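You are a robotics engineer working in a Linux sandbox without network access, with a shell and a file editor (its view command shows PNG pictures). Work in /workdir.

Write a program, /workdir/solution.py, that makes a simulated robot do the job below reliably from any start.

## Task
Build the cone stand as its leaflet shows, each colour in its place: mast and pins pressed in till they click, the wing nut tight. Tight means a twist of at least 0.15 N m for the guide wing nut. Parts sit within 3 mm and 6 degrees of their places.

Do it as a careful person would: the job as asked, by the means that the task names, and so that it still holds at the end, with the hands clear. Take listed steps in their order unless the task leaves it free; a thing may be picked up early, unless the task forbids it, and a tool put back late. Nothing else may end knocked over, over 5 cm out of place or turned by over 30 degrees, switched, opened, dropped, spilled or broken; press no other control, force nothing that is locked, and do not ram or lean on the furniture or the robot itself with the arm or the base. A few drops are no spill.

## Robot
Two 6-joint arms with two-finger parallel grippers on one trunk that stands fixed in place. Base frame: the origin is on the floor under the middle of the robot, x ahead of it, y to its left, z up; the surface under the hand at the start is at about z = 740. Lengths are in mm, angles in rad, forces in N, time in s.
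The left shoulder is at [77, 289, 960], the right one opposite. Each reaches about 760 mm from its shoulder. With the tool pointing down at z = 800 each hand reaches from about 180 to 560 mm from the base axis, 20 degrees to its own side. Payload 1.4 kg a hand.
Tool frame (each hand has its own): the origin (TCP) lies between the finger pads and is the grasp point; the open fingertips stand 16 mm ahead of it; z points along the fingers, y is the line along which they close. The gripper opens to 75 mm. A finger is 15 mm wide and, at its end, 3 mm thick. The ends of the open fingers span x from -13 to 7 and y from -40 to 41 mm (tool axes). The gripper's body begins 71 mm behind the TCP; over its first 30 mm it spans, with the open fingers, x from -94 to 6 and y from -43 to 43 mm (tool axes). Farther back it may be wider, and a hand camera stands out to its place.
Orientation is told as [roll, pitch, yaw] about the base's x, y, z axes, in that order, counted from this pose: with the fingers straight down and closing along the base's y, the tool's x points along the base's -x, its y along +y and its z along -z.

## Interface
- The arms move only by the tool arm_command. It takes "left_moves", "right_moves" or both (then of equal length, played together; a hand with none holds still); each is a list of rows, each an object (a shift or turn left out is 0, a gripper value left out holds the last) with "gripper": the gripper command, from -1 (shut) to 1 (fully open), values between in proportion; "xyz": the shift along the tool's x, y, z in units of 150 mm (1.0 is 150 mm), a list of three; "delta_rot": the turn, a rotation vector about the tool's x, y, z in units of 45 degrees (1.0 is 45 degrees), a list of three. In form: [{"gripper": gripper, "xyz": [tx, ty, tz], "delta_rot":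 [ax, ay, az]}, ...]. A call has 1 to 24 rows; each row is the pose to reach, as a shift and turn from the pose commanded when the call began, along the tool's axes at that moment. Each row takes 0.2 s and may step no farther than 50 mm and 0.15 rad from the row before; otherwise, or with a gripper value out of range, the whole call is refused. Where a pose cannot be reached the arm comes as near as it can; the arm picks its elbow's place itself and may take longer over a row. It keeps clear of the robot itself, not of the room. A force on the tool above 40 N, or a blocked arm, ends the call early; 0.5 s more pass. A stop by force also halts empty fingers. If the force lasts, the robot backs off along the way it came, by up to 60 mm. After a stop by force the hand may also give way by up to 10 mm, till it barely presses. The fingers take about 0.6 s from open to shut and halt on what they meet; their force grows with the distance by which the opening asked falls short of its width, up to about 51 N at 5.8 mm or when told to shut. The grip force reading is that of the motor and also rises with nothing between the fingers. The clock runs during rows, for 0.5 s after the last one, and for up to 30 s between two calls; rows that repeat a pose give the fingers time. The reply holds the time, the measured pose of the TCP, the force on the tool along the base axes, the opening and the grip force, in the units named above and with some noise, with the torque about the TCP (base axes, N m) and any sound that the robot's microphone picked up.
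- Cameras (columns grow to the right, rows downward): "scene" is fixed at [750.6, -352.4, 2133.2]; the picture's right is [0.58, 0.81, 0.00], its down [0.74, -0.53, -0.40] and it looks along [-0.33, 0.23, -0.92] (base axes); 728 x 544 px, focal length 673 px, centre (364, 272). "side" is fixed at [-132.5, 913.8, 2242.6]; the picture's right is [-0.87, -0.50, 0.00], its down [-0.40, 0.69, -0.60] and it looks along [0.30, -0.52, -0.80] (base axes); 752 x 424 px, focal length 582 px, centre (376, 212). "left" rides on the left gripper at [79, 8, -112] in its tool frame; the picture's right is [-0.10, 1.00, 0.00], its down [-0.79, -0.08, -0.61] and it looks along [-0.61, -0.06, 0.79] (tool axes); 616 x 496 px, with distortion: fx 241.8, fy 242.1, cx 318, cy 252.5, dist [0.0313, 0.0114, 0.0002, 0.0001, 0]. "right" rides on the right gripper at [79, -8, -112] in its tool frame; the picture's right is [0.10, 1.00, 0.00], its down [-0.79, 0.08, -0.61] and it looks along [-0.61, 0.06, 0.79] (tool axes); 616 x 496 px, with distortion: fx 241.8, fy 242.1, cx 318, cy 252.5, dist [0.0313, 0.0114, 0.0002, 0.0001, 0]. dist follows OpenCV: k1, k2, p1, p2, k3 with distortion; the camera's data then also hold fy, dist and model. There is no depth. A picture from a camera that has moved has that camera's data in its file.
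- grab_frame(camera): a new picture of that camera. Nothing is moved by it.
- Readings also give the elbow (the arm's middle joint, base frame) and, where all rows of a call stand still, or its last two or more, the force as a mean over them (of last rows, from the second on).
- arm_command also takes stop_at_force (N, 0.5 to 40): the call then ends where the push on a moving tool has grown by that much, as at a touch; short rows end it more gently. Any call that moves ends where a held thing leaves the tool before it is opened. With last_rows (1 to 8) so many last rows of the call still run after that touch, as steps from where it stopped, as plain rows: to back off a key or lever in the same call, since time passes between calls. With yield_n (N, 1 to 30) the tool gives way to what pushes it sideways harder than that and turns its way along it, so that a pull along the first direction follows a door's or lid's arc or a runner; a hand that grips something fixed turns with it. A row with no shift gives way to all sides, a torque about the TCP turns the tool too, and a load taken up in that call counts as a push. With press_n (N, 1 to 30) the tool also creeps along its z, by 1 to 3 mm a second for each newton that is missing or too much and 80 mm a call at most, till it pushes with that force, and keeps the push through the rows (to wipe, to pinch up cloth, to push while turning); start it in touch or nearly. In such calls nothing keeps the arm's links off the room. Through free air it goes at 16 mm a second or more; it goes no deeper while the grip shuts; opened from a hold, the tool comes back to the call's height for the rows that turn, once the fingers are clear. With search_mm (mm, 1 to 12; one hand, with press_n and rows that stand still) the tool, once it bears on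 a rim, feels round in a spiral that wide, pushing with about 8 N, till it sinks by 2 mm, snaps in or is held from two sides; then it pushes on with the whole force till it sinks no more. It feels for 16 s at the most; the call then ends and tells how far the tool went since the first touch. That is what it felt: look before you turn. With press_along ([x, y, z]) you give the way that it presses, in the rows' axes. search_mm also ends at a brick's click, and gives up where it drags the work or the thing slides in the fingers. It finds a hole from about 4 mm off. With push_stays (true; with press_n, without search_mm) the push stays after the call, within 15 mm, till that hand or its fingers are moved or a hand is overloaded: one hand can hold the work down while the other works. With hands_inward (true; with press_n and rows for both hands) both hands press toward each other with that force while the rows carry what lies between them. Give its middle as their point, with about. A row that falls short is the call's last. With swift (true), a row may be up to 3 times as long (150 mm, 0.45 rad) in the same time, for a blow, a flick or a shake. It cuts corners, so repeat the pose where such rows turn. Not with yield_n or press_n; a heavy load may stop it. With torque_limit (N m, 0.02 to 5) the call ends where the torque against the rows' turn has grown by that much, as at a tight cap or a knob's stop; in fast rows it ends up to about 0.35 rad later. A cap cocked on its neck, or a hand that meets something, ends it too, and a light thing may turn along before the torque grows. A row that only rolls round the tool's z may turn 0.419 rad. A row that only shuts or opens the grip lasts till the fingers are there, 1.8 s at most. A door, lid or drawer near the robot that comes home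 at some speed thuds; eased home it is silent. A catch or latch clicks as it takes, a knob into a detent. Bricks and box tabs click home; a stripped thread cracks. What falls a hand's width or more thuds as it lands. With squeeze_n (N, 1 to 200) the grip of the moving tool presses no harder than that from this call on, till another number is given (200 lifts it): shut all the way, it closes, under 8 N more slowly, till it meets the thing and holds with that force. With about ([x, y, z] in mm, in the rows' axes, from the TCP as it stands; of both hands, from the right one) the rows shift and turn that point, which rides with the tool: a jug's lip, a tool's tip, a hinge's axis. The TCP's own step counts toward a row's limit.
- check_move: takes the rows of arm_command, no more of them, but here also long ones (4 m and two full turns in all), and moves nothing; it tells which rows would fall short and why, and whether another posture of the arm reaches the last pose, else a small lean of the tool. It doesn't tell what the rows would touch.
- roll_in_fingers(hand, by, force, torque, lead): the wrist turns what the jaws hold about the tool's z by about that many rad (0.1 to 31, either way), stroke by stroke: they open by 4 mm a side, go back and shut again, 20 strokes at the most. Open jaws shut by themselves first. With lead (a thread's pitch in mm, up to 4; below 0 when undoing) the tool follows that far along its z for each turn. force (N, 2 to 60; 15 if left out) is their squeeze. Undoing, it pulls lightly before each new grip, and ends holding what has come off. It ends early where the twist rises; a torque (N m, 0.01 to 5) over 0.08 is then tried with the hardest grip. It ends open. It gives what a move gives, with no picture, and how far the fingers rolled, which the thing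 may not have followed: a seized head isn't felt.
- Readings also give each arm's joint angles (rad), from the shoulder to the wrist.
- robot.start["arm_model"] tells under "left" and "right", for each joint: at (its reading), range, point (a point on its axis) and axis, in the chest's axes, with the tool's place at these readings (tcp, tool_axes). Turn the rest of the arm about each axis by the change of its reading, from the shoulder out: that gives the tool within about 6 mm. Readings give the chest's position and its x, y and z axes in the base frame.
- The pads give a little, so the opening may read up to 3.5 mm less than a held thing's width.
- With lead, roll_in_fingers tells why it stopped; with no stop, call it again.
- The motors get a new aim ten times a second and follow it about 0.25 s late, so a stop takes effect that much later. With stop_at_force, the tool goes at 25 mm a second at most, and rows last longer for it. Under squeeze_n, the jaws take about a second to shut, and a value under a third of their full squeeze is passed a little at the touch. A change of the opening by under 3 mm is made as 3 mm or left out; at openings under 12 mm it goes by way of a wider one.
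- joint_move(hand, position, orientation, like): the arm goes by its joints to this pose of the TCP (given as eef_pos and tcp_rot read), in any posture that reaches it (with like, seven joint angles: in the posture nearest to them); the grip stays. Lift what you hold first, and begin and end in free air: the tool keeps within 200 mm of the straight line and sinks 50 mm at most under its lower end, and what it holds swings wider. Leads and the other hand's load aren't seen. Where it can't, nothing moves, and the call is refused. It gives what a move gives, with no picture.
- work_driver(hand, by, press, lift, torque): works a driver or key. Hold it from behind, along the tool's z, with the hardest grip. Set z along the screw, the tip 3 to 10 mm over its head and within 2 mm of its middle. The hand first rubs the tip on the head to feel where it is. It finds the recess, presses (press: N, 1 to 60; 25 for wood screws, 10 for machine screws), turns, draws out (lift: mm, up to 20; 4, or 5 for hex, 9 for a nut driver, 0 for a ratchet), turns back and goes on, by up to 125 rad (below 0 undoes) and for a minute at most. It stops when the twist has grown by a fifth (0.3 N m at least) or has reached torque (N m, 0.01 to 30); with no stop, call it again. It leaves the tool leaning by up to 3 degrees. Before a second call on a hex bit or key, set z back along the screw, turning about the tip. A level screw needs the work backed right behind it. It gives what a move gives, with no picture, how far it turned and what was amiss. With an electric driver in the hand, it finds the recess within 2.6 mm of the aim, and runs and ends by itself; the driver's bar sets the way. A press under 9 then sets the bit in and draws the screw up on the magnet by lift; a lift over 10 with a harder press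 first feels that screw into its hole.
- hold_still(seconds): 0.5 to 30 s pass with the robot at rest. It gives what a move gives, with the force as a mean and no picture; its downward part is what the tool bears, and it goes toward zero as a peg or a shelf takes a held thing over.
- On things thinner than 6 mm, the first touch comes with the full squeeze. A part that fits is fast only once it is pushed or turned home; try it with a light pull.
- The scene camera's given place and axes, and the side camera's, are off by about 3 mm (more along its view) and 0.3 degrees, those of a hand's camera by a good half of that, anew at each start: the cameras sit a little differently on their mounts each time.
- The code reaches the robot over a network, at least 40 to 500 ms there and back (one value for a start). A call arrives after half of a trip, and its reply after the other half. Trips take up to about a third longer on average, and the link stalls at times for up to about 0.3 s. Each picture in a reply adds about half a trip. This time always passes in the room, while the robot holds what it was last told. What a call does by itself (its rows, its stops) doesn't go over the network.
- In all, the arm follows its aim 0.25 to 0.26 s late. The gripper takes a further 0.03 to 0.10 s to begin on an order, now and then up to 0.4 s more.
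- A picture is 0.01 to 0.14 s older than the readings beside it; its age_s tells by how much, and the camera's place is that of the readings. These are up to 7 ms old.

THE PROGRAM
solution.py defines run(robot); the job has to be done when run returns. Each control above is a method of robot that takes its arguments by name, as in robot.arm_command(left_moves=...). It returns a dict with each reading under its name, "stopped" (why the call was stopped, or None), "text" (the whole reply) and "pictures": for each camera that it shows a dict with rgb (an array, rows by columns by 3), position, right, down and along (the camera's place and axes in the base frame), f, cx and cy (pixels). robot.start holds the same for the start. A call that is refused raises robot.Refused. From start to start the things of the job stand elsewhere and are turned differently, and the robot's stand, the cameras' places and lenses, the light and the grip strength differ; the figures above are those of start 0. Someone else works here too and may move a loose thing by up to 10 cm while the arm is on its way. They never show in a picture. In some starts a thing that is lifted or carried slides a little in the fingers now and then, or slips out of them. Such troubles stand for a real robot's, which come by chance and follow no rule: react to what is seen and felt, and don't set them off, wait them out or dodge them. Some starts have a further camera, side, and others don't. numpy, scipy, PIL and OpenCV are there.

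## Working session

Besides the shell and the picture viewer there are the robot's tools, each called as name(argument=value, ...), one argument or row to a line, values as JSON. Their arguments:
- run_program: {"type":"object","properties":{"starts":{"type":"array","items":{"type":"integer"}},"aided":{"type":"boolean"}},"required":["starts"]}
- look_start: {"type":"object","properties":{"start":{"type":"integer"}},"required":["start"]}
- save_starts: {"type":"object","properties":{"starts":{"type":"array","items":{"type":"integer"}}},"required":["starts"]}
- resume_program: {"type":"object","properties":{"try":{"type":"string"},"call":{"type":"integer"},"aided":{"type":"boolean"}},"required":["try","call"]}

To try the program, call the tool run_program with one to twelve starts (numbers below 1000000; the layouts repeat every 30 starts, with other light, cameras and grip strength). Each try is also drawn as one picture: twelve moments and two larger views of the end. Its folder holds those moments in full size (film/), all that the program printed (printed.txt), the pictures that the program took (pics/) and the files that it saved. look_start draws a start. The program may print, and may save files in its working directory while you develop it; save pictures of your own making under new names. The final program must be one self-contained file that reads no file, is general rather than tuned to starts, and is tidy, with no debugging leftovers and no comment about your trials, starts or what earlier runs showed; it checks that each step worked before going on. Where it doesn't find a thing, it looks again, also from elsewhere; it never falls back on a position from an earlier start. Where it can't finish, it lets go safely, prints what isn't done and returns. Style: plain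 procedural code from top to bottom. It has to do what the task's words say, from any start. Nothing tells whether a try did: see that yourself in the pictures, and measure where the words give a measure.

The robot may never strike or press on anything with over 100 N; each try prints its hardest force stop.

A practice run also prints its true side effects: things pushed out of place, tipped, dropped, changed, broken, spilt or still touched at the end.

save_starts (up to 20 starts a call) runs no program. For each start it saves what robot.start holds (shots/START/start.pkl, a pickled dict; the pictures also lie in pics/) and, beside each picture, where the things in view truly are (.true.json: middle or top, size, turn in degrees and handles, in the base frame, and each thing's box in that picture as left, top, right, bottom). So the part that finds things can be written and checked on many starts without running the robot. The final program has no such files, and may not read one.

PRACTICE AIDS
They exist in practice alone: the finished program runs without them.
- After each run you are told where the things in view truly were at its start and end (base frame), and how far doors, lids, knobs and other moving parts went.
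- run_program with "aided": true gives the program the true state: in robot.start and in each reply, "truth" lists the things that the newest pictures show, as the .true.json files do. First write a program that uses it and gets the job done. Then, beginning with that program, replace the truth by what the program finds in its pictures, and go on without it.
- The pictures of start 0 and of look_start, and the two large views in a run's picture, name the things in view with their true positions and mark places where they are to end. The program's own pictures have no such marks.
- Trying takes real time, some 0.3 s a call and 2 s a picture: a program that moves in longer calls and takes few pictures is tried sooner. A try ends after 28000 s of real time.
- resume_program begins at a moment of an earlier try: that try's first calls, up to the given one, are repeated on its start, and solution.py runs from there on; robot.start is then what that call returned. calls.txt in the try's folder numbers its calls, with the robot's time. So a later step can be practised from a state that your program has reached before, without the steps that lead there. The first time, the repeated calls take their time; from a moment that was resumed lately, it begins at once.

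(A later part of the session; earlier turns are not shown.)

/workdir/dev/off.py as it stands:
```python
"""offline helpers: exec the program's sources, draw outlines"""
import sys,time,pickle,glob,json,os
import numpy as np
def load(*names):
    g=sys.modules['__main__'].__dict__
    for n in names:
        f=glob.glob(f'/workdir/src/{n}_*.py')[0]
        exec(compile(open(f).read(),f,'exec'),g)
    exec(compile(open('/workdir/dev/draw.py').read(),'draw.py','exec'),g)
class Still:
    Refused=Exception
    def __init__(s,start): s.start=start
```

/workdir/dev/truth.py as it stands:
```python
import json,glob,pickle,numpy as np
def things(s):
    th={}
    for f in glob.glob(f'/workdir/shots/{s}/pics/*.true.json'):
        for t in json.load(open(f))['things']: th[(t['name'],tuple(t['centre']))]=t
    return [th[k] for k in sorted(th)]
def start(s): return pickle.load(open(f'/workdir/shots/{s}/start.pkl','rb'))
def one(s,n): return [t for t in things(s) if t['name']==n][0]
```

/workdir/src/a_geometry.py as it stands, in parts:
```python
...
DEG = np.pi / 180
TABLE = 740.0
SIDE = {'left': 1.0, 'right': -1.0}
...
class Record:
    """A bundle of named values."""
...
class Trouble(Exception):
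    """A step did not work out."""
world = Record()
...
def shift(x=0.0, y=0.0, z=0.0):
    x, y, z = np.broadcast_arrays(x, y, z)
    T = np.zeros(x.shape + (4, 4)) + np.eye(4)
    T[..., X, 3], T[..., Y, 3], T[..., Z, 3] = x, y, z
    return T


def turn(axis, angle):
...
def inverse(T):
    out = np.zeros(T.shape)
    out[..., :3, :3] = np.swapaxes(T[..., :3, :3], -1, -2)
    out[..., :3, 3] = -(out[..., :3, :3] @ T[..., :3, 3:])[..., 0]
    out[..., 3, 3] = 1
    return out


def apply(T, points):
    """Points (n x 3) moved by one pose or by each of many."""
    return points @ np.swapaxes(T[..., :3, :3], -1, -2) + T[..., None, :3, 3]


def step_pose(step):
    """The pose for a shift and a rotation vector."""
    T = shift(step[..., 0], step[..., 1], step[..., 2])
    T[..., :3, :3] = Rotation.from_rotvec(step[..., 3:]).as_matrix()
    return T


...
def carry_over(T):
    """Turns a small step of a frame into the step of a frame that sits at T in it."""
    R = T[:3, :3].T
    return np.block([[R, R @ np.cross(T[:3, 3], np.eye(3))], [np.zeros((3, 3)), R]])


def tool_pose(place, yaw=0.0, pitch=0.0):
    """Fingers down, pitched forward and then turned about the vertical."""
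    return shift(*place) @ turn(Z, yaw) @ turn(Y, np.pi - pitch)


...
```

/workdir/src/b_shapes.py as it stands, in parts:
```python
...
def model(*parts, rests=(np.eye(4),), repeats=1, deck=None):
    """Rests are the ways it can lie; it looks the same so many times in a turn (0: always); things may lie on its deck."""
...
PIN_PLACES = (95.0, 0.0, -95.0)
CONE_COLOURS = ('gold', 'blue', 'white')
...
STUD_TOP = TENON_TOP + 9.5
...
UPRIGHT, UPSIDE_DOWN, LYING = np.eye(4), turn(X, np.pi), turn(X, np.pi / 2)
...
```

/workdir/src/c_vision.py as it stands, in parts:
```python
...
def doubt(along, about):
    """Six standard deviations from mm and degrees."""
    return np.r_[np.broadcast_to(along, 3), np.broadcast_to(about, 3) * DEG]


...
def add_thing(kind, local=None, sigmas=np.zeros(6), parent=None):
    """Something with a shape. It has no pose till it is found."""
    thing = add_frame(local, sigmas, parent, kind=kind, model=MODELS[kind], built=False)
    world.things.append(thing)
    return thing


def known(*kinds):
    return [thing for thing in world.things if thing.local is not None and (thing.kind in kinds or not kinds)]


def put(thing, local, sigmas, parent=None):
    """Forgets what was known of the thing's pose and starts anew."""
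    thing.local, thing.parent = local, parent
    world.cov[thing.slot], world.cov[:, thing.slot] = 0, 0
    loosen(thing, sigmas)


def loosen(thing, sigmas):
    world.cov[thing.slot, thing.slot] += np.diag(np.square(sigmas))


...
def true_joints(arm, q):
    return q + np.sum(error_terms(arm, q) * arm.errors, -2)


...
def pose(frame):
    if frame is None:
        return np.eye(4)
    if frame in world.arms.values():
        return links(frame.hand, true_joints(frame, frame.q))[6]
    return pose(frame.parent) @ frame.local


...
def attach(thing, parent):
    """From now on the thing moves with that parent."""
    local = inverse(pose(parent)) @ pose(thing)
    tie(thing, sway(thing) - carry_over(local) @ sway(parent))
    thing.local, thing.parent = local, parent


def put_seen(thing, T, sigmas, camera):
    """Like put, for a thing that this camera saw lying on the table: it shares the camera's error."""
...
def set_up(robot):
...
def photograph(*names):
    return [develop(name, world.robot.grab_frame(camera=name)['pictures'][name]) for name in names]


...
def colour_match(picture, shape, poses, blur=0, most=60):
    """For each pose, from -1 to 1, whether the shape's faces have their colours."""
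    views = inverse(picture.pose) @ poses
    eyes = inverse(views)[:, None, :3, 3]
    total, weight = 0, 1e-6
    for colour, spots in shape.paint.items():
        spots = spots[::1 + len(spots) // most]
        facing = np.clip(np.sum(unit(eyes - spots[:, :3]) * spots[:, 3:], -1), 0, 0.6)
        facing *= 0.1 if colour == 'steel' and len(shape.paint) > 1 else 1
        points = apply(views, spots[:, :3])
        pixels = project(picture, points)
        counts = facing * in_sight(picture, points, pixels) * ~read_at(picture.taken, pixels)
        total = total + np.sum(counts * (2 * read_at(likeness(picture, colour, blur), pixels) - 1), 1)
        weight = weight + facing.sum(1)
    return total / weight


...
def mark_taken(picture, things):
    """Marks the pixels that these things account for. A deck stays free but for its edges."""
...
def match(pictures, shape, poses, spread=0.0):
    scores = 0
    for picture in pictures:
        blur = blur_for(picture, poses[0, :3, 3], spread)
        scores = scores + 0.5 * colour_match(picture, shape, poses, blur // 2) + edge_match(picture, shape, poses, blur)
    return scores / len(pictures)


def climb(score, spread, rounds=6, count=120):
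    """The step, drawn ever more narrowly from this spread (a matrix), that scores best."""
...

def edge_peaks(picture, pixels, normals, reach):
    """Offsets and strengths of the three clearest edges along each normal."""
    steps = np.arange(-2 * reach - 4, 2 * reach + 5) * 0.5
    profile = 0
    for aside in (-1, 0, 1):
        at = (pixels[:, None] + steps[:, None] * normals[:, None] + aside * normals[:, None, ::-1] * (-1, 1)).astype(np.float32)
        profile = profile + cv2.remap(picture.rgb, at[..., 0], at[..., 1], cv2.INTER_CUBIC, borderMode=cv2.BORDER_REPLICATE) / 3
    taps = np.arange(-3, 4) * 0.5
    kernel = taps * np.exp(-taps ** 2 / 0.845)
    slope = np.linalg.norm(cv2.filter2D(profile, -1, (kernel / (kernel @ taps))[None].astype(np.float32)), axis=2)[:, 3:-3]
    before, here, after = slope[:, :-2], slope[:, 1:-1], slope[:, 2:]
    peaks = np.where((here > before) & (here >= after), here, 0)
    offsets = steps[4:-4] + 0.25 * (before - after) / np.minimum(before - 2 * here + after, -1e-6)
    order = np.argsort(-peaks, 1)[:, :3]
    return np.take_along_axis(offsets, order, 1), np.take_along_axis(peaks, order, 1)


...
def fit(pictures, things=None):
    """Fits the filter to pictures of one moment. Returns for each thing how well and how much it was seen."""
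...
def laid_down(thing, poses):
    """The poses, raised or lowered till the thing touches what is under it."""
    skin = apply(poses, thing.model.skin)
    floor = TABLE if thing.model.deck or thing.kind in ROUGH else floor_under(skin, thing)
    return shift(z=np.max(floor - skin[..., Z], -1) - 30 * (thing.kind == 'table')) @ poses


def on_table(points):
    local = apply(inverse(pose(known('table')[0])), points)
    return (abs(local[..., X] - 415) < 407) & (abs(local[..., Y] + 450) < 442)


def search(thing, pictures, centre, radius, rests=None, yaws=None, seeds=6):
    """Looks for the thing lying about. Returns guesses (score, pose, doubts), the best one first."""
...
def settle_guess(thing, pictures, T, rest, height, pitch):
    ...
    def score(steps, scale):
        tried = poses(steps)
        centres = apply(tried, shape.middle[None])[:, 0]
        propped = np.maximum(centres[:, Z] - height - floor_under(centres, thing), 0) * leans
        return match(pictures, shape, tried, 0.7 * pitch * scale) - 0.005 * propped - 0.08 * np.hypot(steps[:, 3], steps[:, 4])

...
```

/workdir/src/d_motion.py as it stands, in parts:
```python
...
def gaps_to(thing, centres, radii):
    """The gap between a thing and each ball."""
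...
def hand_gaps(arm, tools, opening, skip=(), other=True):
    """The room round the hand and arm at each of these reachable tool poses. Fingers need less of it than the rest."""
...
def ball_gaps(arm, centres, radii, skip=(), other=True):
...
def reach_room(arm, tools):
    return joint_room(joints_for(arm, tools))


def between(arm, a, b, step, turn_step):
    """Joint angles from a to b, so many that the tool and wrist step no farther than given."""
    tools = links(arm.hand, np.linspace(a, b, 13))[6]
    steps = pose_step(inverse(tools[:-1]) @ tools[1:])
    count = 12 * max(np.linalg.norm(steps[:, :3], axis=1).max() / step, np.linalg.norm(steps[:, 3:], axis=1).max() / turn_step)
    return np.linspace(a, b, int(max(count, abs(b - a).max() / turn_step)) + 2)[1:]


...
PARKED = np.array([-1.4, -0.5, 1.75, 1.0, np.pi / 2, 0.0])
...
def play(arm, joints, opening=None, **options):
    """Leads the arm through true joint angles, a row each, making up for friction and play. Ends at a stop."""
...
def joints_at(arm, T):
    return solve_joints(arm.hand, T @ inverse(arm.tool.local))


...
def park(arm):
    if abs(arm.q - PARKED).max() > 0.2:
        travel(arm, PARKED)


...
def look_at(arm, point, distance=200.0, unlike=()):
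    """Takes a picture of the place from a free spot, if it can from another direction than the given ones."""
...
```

```bash
cd /workdir; python3 - <<'EOF'
p='/workdir/src/c_vision.py'; s=open(p).read()
s=s.replace("        facing *= 0.1 if colour == 'steel' and len(shape.paint) > 1 else 1\n","")
s=s.replace('''def loosen(thing, sigmas):
    world.cov[thing.slot, thing.slot] += np.diag(np.square(sigmas))
''','''def loosen(thing, sigmas, about=np.eye(4)):
    """Adds doubt to the thing's pose, in the axes of a frame that sits at about in it."""
    spread = carry_over(inverse(about)) * sigmas
    world.cov[thing.slot, thing.slot] += spread @ spread.T
''')
s=s.replace('''def edge_peaks(''','''def home_in(thing, pictures, sigmas, about=np.eye(4)):
    """Loosens the thing's pose and moves it to where it matches the pictures best. Returns the score."""
    start = pose(thing) @ about
    for picture in pictures:
        mark_taken(picture, ())
    reach = np.linalg.norm(sigmas[:3]) + 0.5 * np.linalg.norm(sigmas[3:]) * thing.model.radius

    def score(steps, scale):
        return (match(pictures, thing.model, start @ step_pose(steps) @ inverse(about), 0.4 * reach * scale)
                - 0.004 * np.sum(np.square(steps / sigmas), 1))

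    step, best = climb(score, np.diag(sigmas), rounds=8)
    thing.local = thing.local @ about @ step_pose(step) @ inverse(about)
    loosen(thing, 0.6 * sigmas, about)
    return best


def edge_peaks(''')
s=s.replace("""        return match(pictures, shape, tried, 0.7 * pitch * scale) - 0.005""","""        unusual = 0.1 * (rest is not shape.rests[0] and thing.kind != 'nut')
        return match(pictures, shape, tried, 0.7 * pitch * scale) - unusual - 0.005""")
open(p,'w').write(s)
EOF
cat > src/e_survey.py <<'EOF'


# ---------------------------------------------------------------- finding everything

FAN = np.arange(-12, 13, 3) * DEG
ENOUGH = {'table': -1, 'leaflet': -1, 'rack': 0.25, 'nut': 0.15, 'dish': 0.6, 'white': 0.55, 'base': 0.65}
LOOSE = ('holder',) * 3 + ('dish',) * 3 + CONE_COLOURS + ('collar', 'nut')


def middle_of(thing):
    return apply(pose(thing), thing.model.middle[None])[0]


def find(thing, pictures, centre, radius, **options):
    """Searches for the thing and, if it is seen well enough, takes its pose into the filter."""
    guesses = search(thing, pictures, np.array(centre, float), radius, **options)
    if not guesses or guesses[0][0] < ENOUGH.get(thing.kind, 0.5):
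        return False
    put_seen(thing, *guesses[0][1:], pictures[-1].camera)
    fit(pictures[-1:], [thing])
    return True


def find_missing(pictures):
    """Searches the pictures for everything whose place is not known."""
    middle = pose(world.base)[:3, 3]
    for thing in world.things:
        if thing.local is None and thing.kind in ('board', 'rack'):
            find(thing, pictures, middle + ((-60, -290, 0) if thing.kind == 'board' else (-160, 0, 0)), 100, yaws=FAN)
            if thing.local is not None and thing.kind == 'board':
                stock_board(thing)
        elif thing.local is None and thing.kind in LOOSE + ('mast', 'guide'):
            find(thing, pictures, middle + (60, -20, 0), (330, 480), rests=None if thing.kind == 'nut' else thing.model.rests[:1])


def stock_board(board):
    """Pins, pads and washer have their places on the board."""
    for kind, x, spread, z in (('pin', 135, 68, 22), ('pad', -30, 72, 17), ('washer', -110, 0, 17)):
        for y in {-spread, 0, spread}:
            thing = add_thing(kind)
            put(thing, shift(x, y, z), doubt((1.2, 1.2, 0.5), 0.7), board)
            attach(thing, None)


def first_look(pictures):
    """Finds what a picture from above shows."""
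    world.base = add_thing('base')
    if not find(world.base, pictures, (500, 0), (170, 230), yaws=FAN):
        raise Trouble('the base is not to be seen')
    middle = pose(world.base)[:3, 3]
    table = add_thing('table')
    find(table, pictures, middle + (165, -215, 0), 48, yaws=[0.0])
    add_thing('neighbours', np.eye(4), parent=table)
    find(add_thing('leaflet'), pictures, middle + (250, 0, 0), (70, 90), yaws=FAN)
    for kind in ('board', 'rack', 'mast', 'guide') + LOOSE:
        add_thing(kind)
    find_missing(pictures)


def review(pictures):
    """Fits the pictures, and searches for things that they should show but do not. Returns what was seen."""
    verdicts = fit(pictures)
    for thing, (quality, amount) in list(verdicts.items()):
        if quality < 0.4 and amount > 15 and thing.kind != 'finger' and thing.parent is None:
            if find(thing, pictures, middle_of(thing), 110):
                verdicts.update(fit(pictures, [thing]))
    return {thing for thing, (quality, amount) in verdicts.items() if quality > 0.5 and amount > 8}


def survey():
    """Folds the arms away, finds the things from above and lets each hand's camera learn its arm's errors."""
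    for arm in world.arms.values():
        start = true_joints(arm, arm.q)
        folded = np.r_[start[0], PARKED[1:]]
        play(arm, np.vstack([between(arm, start, folded, 36, 0.11), between(arm, folded, PARKED, 36, 0.11)]))
    first_look(photograph('scene'))
    middle = pose(world.base)[:3, 3]
    for hand, arm in world.arms.items():
        directions = []
        for offset, distance in (((-20, 130, 0), 360), ((-120, 200, 0), 300), ((90, 260, 0), 280), ((0, 0, 0), 260)):
            picture = look_at(arm, middle + np.array(offset) * (1, SIDE[hand], 1), distance, directions)
            if picture:
                directions.append(picture.direction)
                review([picture])
                find_missing([picture])
        park(arm)
EOF
cat > src/f_grasp.py <<'EOF'


# ---------------------------------------------------------------- ways to hold the parts

def grips(points, pitches, ahead, width, spare, yaws=(0,), best=20, cost=0.0):
    """Grips on points of the part that lie so far ahead of the TCP. Rows of (tool pose, width, opening, cost)."""
    return [(tool_pose(point, yaw * DEG, pitch * DEG) @ shift(-0.1 * ahead, 0, -ahead), width, width + 2 * spare,
             cost + abs(pitch - best) / 100 + 0.03 * i)
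            for i, point in enumerate(points) for yaw in yaws for pitch in pitches]


def spins(count):
    return turn(Z, np.arange(count) * 2 * np.pi / count)


def handling(holds, alike, squeeze, lift, entry):
    """Alike are the turns that leave the part the same. Lift frees it from its peg; entry is how far it slides into place."""
    poses, widths, openings, costs = map(np.array, zip(*holds))
    return Record(poses=poses, widths=widths, openings=openings, costs=costs, alike=alike, squeeze=squeeze, lift=lift, entry=entry)


STEEP = range(-30, 61, 5)
ANY = range(-170, 181, 10)
FLIPPED = shift(z=14) @ UPSIDE_DOWN
SPOOL = handling(grips([(0, 0, 92)], range(-30, 76, 5), 2, 47, 12), spins(24), 20, 15, 65)
HANDLING = {
    'mast': handling(grips([(0, 0, z) for z in (95, 135, 80, 150, 115)], range(55, 96, 5), 7, 10, 9, best=70), spins(4), 200, 25, 35),
    'collar': handling(grips([(0, 0, 9)], ANY, 10, 26, 8, best=45), np.vstack([spins(4), FLIPPED @ spins(4)]), 20, 15, 15),
    'pin': handling(grips([(0, 0, 42), (0, 0, 60)], range(-30, 91, 5), 3, 5.8, 10), spins(24), 200, 25, 12),
    'dish': handling(grips([(0, 0, 12.5)], STEEP, 11, 17.4, 9), spins(24), 30, 15, 58),
    'pad': handling(grips([(0, 0, 5)], STEEP, 12, 55.4, 6), spins(24), 8, 15, 55),
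    'holder': handling(grips([(0, 0, 40)], range(-30, 121, 5), 5, 36, 10), spins(24), 25, 15, 42),
    'gold': SPOOL, 'blue': SPOOL, 'white': SPOOL,
    'guide': handling(grips([(0, 0, 7)], STEEP, 9, 20, 8, yaws=(0, 180)), spins(1), 200, 25, 22),
    'washer': handling(grips([(0, 0, 2)], STEEP, 11, 18, 7), spins(24), 15, 15, 8),
    'nut': handling(grips([(0, 0, 11)], ANY, 10, 34.7, 7, best=60), spins(2), 30, 15, 5),
}
REACH_IN = 40.0


def hold_costs(thing, places, rises, skip):
    """For each hand and grip, the cost and the tool pose of holding the thing at the best of these poses."""
    how = HANDLING[thing.kind]
    tools = (places[:, None] @ how.poses).reshape(-1, 4, 4)
    openings, upright = np.tile(how.openings, len(places)), abs(tools[:, Z, Y]) < 0.5
    out = {}
    for hand, arm in world.arms.items():
        way = np.stack([tools, tools @ shift(z=-REACH_IN / 2), tools @ shift(z=-REACH_IN)] + [shift(z=z) @ tools for z in rises])
        room = reach_room(arm, way).min(0)
        gaps = np.where((room > 0.02) & upright, 40.0, -1.0)
        for i, poses in enumerate(way):
            for opening in np.unique(openings):
                open_to = (gaps > 0) & (openings == opening)
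                if open_to.any():
                    found = hand_gaps(arm, poses[open_to], opening, skip + (thing,) * (i > 2), other=False)
                    gaps[open_to] = np.minimum(gaps[open_to], found)
        costs = np.where(gaps > 0, 0.04 / (abs(room) + 0.03) + 1.5 / (abs(gaps) + 2) + 0.2 * abs(joints_at(arm, tools)[:, 5]), np.inf)
        costs = costs.reshape(len(places), -1)
        out[hand] = Record(costs=costs.min(0), tools=tools.reshape(len(places), -1, 4, 4)[costs.argmin(0), np.arange(costs.shape[1])])
    return out


def holds_at(thing, T, rises):
    """The same, with the thing itself thought to be at T."""
    kept = thing.local, thing.parent
    thing.local, thing.parent = T, None
    holds = hold_costs(thing, T @ HANDLING[thing.kind].alike, rises, ())
    thing.local, thing.parent = kept
    return holds


def best_hold(thing, here, there):
    """The cheapest hand and grip that will do at both places, or None."""
    choices = [(here[hand].costs + there[hand].costs + HANDLING[thing.kind].costs, hand) for hand in SIDE]
    costs, hand = min(choices, key=lambda choice: choice[0].min())
    i = costs.argmin()
    if np.isfinite(costs[i]):
        return Record(cost=costs[i], arm=world.arms[hand], grip=i, pick=here[hand].tools[i], place=there[hand].tools[i])
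    return None


def resting_places(thing):
    """Free places on the table between the arms where the thing could be put down, the handiest first."""
    shape = thing.model
    x, y = np.meshgrid(np.arange(250, 620, 20), np.arange(-400, 401, 20))
    spots = np.c_[x.ravel(), y.ravel(), np.full(x.size, TABLE + 6)]
    spots = spots[on_table(spots - (shape.radius, 0, 0))]
    room = np.min([gaps_to(other, spots[None], 0.0)[0] for other in known() if other.kind != 'table' and other is not thing], 0)
    handy = np.minimum(room - min(shape.radius, 45), 45) - 0.15 * np.linalg.norm(spots[:, :2] - (400, 0), axis=1)
    chosen = []
    for spot in spots[np.argsort(-handy)]:
        if len(chosen) < 8 and all(np.linalg.norm(spot - other) > 70 for other in chosen):
            chosen.append(spot)
    yaws = np.arange(0, 360, 45 if shape.repeats else 360) * DEG
    for spot in chosen:
        for rest in shape.rests[:2] if thing.kind in ('nut', 'collar') else shape.rests[:1]:
            for yaw in yaws[:len(yaws) // (shape.repeats or 1) if rest is UPRIGHT else None]:
                T = laid_down(thing, shift(*spot) @ turn(Z, yaw) @ rest @ shift(*-shape.middle))
                skin = apply(T, shape.skin)
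                if ball_gaps(None, skin[None], 0.0, (thing, *known('table')), other=False)[0] > 12 and on_table(skin).all():
                    yield T


def plan_carry(thing, seat):
    """How to take the thing to its seat or, if no grip does that, to a place from which one does."""
    how = HANDLING[thing.kind]
    here, there = holds_at(thing, pose(thing), (how.lift,)), holds_at(thing, seat, (how.entry / 2, how.entry + 12))
    direct = best_hold(thing, here, there)
    if direct:
        return direct, seat
    stops, plans = [], []
    for T in resting_places(thing):
        holds = holds_at(thing, T, (20,))
        stops.append((T, holds, best_hold(thing, here, holds), best_hold(thing, holds, there)))
        if stops[-1][2] and stops[-1][3]:
            plans.append((stops[-1][2].cost + stops[-1][3].cost, stops[-1][2], T))
            if len(plans) > 3:
                break
    if not plans:
        plans = [(first.cost + last.cost, first, T) for T, holds, first, _ in stops if first
                 for _, others, _, last in stops if last and best_hold(thing, holds, others)]
    if not plans:
        raise Trouble(f'no way to take the {thing.kind} to its place')
    return min(plans, key=lambda plan: plan[0])[1:]
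EOF
cat > dev/mock.py <<'EOF'
"""world from the truth lists, for planning tests"""
import truth
def mock_world(s):
    st=truth.start(s); set_up(Still(st)); th=truth.things(s); rng=np.random.default_rng(s)
    def P(t,yaw=None,z=None): return shift(t['centre'][0],t['centre'][1],t['foot_top_z'][0] if z is None else z)@turn(Z,(t['yaw'] if yaw is None else yaw)*DEG)
    b=truth.one(s,'stand base'); B=P(b,b['yaw']+90)@shift(-30); world.base=add_thing('base',B)
    tab=add_thing('table',shift(B[0,3]-252,B[1,3]+max(420,max(t['centre'][1] for t in th)-B[1,3]+45),740)); add_thing('neighbours',np.eye(4),parent=tab)
    add_thing('leaflet',shift(B[0,3]+145,B[1,3],742))
    w=truth.one(s,'brass washer'); board=add_thing('board',P(w,w['yaw']+180,740)@shift(110)); stock_board(board)
    g=truth.one(s,'thread guide'); G=P(g,g['yaw']+90,752)@shift(36)
    R=P(g,(g['yaw']+180)%180-90,740)@shift(36-73)
    add_thing('rack',R); add_thing('guide',G); add_thing('mast',R@shift(-46,116,17)@turn(X,np.pi/2))
    cols=list(CONE_COLOURS); rng.shuffle(cols)
    for t in th:
        k={'cone dish':'dish','cone holder':'holder','mast collar':'collar'}.get(t['name']) or (cols.pop() if t['name']=='topstitch cone' else None)
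        if k: add_thing(k,P(t))
    nut=add_thing('nut')
    while nut.local is None:
        T=laid_down(nut,shift(*(B[:3,3]+(rng.uniform(-220,200),rng.uniform(-430,-170),0)))@turn(Z,rng.uniform(0,7))@LYING)
        if ball_gaps(None,apply(T,nut.model.skin)[None],0.,known('table','board'),False)[0]>20: nut.local=T
    for a in world.arms.values(): a.q=PARKED.copy()
EOF
cat > dev/s8.py <<'EOF'
from off import *
load('a','b','c','d','e','f'); exec(open('mock.py').read())
def desc(p):
    f=lambda T:'%d/%d'%(np.degrees(np.arccos(-T[2,2]))*np.sign(-T[2,0]+1e-9),np.degrees(np.arctan2(-T[0,1],T[1,1])))
    return p.arm.hand[0]+'%.1f'%p.cost+('('+f(p.pick)+'>'+f(p.place)+')' if os.environ.get('V') else '')
for s in map(int,sys.argv[1:]):
    mock_world(s); B=pose(world.base); out=[]; t0=time.time()
    M=B@shift(75,0,10)
    steps=[('mast',M),('collar',M@shift(z=STUD_TOP-14))]+[(k,B@shift(0,y,z)) for k,z in(('pin',20),('dish',28),('pad',33),('holder',44)) for y in PIN_PLACES]+[(k,B@shift(0,y,38)) for k,y in zip(CONE_COLOURS,PIN_PLACES)]+[('guide',M@shift(z=215)),('washer',M@shift(z=227)),('nut',M@shift(z=234)@turn(Z,0))]
    for k,seat in steps:
        t=min([t for t in known(k) if not t.built],key=lambda t:np.linalg.norm(pose(t)[:3,3]-seat[:3,3])); txt=''
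        if k=='nut': HANDLING['nut'].alike=spins(2)
        try:
            for leg in range(4):
                p,T=plan_carry(t,seat); txt+=desc(p); t.local=T
                if T is seat: break
        except Trouble as e: txt+='FAIL'
        t.local=seat if k!='collar' else B@shift(75,0,45); t.built=True; out.append(k[:3]+':'+txt)
    print(s,'%.0fs'%(time.time()-t0),' '.join(o for o in out if os.environ.get('V') or len(o)>8 or float(o[-3:])>2.2),flush=True)
EOF
cd dev; V=1 OMP_NUM_THREADS=1 python3 s8.py 0 4
```

```text
0 15s mas:FAIL col:r1.2(40/87>40/3) pin:r0.4(20/-5>20/48) pin:r0.5(35/-20>35/32) pin:r0.4(20/-20>20/18) dis:l0.9(20/-13>20/-42) dis:l0.9(25/-15>25/-42) dis:r0.8(20/75>20/18) pad:FAIL pad:FAIL pad:FAIL hol:r0.6(15/-6>15/48) hol:r0.5(35/-6>35/32) hol:r0.5(15/-57>15/18) gol:l0.4(20/-15>20/-42) blu:r0.6(29/68>29/18) whi:l0.7(45/-1>45/-56) gui:FAIL was:r1.1(25/-80>25/18) nut:FAIL
4 12s mas:r0.9(-19/-93>70/1) col:FAIL pin:r0.6(29/1>29/31) pin:r0.6(35/-14>35/16) pin:r0.7(35/-14>35/1) dis:l1.1(35/-29>35/-29) dis:l1.2(50/-20>50/-44) dis:r0.9(20/53>20/1) pad:FAIL pad:FAIL pad:FAIL hol:r0.6(29/-12>29/31) hol:r0.6(29/-6>29/16) hol:r0.5(20/-35>20/1) gol:l1.0(75/43>75/-29) blu:r0.8(59/52>59/16) whi:r0.7(45/75>45/1) gui:r0.9(50/-3>50/1) was:r1.0(45/-14>45/16) nut:FAIL
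```

```bash
cd /workdir; python3 - <<'EOF'
p='/workdir/src/f_grasp.py'; s=open(p).read()
old=s[s.index("def handling("):s.index("def best_hold(")]
new='''def handling(holds, alike, squeeze, lift, entry, picks=None, seats=None):
    """Alike are the turns that leave the part the same; picks and seats, if given, the ones that will do there.
    Lift frees the part from its peg, and entry is how far it slides into its place."""
    poses, widths, openings, costs = map(np.array, zip(*holds))
    return Record(poses=poses, widths=widths, openings=openings, costs=costs, alike=alike, squeeze=squeeze, lift=lift,
                  entry=entry, picks=alike if picks is None else picks, seats=alike if seats is None else seats)


STEEP = range(-30, 66, 5)
ANY = range(-175, 181, 5)
FLIPPED = shift(z=14) @ UPSIDE_DOWN
SPOOL = handling(grips([(0, 0, 92)], range(-30, 76, 5), 2, 47, 12), spins(24), 20, 15, 65)
HANDLING = {
    'mast': handling(grips([(0, 0, z) for z in (95, 135, 80, 150, 115)], range(55, 96, 5), 7, 10, 9, best=70), spins(4), 200, 25, 35,
                     picks=np.vstack([spins(4) @ turn(Z, roll * DEG) for roll in (0, -8, 8, -16, 16)])),
    'collar': handling(grips([(0, 0, 9)], ANY, 10, 26, 8, best=45), np.vstack([spins(4), FLIPPED @ spins(4)]), 20, 15, 15),
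    'pin': handling(grips([(0, 0, 42), (0, 0, 60)], range(-30, 91, 5), 3, 5.8, 10), spins(24), 200, 25, 12),
    'dish': handling(grips([(0, 0, 12.5)], STEEP, 11, 17.4, 9), spins(24), 30, 15, 58),
    'pad': handling(grips([(0, 0, 5.5)], STEEP, 12, 55.4, 6), spins(24), 8, 15, 55),
    'holder': handling(grips([(0, 0, 40)], range(-30, 121, 5), 5, 36, 10), spins(24), 25, 15, 42),
    'gold': SPOOL, 'blue': SPOOL, 'white': SPOOL,
    'guide': handling(grips([(0, 0, 8)], STEEP, 9, 20, 8, yaws=(0, 180)), spins(1), 200, 25, 22),
    'washer': handling(grips([(0, 0, 2)], STEEP, 11, 18, 7), spins(24), 15, 15, 8),
    'nut': handling(grips([(0, 0, 11)], ANY, 11, 34.7, 7, best=60), spins(2), 30, 15, 5, seats=spins(24)),
}
REACH_IN = 40.0
LET_GO = 8.0


def holds_at(thing, T, turns, rises, openings):
    """For each hand and grip, the cost and the tool pose of holding the thing at T, turned in the best of these ways."""
    kept = thing.local, thing.parent
    thing.local, thing.parent = T, None
    tools = (T @ turns[:, None] @ HANDLING[thing.kind].poses).reshape(-1, 4, 4)
    way = np.stack([tools @ shift(z=-back) for back in (0, REACH_IN / 2, REACH_IN)] + [shift(z=z) @ tools for z in rises])
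    openings, slopes = np.tile(openings, len(turns)), abs(tools[:, Z, Y])
    holds = {}
    for hand, arm in world.arms.items():
        room = reach_room(arm, way).min(0)
        gaps = np.where((room > 0.02) & (slopes < 0.55), 40.0, -1.0)
        for i, poses in enumerate(way):
            for opening in np.unique(openings):
                left = (gaps > 0) & (openings == opening)
                if left.any():
                    gaps[left] = np.minimum(gaps[left], hand_gaps(arm, poses[left], opening, (thing,) * (i > 2), other=False))
        costs = 0.04 / (abs(room) + 0.03) + 1.5 / (abs(gaps) + 2) + 0.2 * abs(joints_at(arm, tools)[:, 5]) + 2 * slopes
        costs = np.where(gaps > 0, costs, np.inf).reshape(len(turns), -1)
        best = costs.argmin(0)
        holds[hand] = Record(costs=costs.min(0), turns=turns[best])
    thing.local, thing.parent = kept
    return holds


'''
s=s.replace(old,new)
s=s.replace("pick=here[hand].tools[i], place=there[hand].tools[i])","pick=here[hand].turns[i], place=there[hand].turns[i])")
s=s.replace("    here, there = holds_at(thing, pose(thing), (how.lift,)), holds_at(thing, seat, (how.entry / 2, how.entry + 12))\n","""    here = holds_at(thing, pose(thing), how.picks, (how.lift,), how.openings)
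    there = holds_at(thing, seat, how.seats, (how.entry / 2, how.entry + 12), how.widths + LET_GO)
""")
s=s.replace("holds = holds_at(thing, T, (20,))","holds = holds_at(thing, T, how.alike, (20,), how.openings)")
s=s.replace("        raise Trouble(f'no way to take","        print([(h,k,np.isfinite(x[h].costs).nonzero()[0]) for k,x in (('here',here),('there',there)) for h in SIDE],len(stops))\n        raise Trouble(f'no way to take")
open(p,'w').write(s)
p='/workdir/dev/s8.py'; s=open(p).read()
s=s.replace("def desc(p):","def desc(p,t,T):\n    G=HANDLING[t.kind].poses[p.grip]").replace("f(p.pick)","f(pose(t)@p.pick@G)").replace("f(p.place)","f(T@p.place@G)").replace("desc(p)","desc(p,t,T)").replace("('pad',33)","('pad',35)")
s=s.replace("        if k=='nut': HANDLING['nut'].alike=spins(2)\n","").replace("or float(o[-3:])>2.2","or 'F' in o or float(o[-3:])>2.2")
open(p,'w').write(s)
EOF
cd dev; V=1 OMP_NUM_THREADS=1 python3 s8.py 0 4
```

```text
[('left', 'here', array([], dtype=int64)), ('right', 'here', array([], dtype=int64)), ('left', 'there', array([22, 23, 24, 25, 43, 44, 45, 46, 47, 48, 49, 50, 51, 52, 53, 54, 55])), ('right', 'there', array([19, 20, 21, 22, 23, 24, 25, 26, 27, 28, 29, 30, 31, 40, 41, 42, 43,
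       44, 45, 46, 47, 48, 49, 50, 51, 52, 53, 54]))] 96
0 11s mas:l1.3(7/-90>90/3) col:r1.3(40/87>40/3) pin:r0.5(20/-5>20/48) pin:r0.6(29/-20>29/32) pin:r0.5(20/-20>20/18) dis:l0.9(20/-13>20/-42) dis:l0.9(25/-15>25/-42) dis:r0.8(20/75>20/18) pad:r0.8(15/-5>15/48) pad:r0.9(29/-50>29/32) pad:r0.8(15/-35>15/18) hol:r0.8(15/-6>15/32) hol:r0.6(29/-6>29/32) hol:r0.6(15/-57>15/18) gol:l0.6(20/-15>20/-27) blu:r0.7(29/68>29/32) whi:l0.9(45/-1>45/-56) gui:l2.7(-19/180>-19/-135)r1.5(50/45>50/3) was:r1.2(25/-80>25/3) nut:FAIL
[('left', 'here', array([], dtype=int64)), ('right', 'here', array([], dtype=int64)), ('left', 'there', array([16, 17, 18, 19, 20, 21, 22, 52, 53, 54, 55, 56, 57, 58])), ('right', 'there', array([ 8,  9, 10, 11, 12, 13, 14, 15, 16, 17, 18, 19, 44, 45, 46, 47, 48,
       49, 50, 51, 52, 53, 54, 55]))] 61
[('left', 'here', array([], dtype=int64)), ('right', 'here', array([], dtype=int64)), ('left', 'there', array([49, 50, 51, 52, 53, 54])), ('right', 'there', array([44, 45, 46, 47, 48, 49, 50, 51, 52, 53, 54]))] 96
4 11s mas:r1.0(-19/-93>70/1) col:FAIL pin:r0.7(29/1>29/31) pin:r0.7(35/-14>35/16) pin:r0.8(35/-14>35/1) dis:l1.1(35/-29>35/-29) dis:l1.2(50/-20>50/-44) dis:r0.9(20/53>20/1) pad:r0.9(29/1>29/31) pad:r0.8(29/-14>29/16) pad:r0.8(20/-29>20/1) hol:r0.7(29/-12>29/31) hol:r0.7(29/-6>29/16) hol:r0.6(20/-35>20/1) gol:l1.2(75/43>75/-29) blu:r1.0(59/52>59/16) whi:r0.8(50/60>50/1) gui:r1.0(50/-3>50/1) was:r1.1(45/-14>45/1) nut:FAIL
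```

```bash
cd /workdir; ls; wc -l src/*
```

```text
dev
pics
runs
shots
solution.py
src
start0
  158 src/a_geometry.py
  229 src/b_shapes.py
  707 src/c_vision.py
  211 src/d_motion.py
   86 src/e_survey.py
  123 src/f_grasp.py
 1514 total
```

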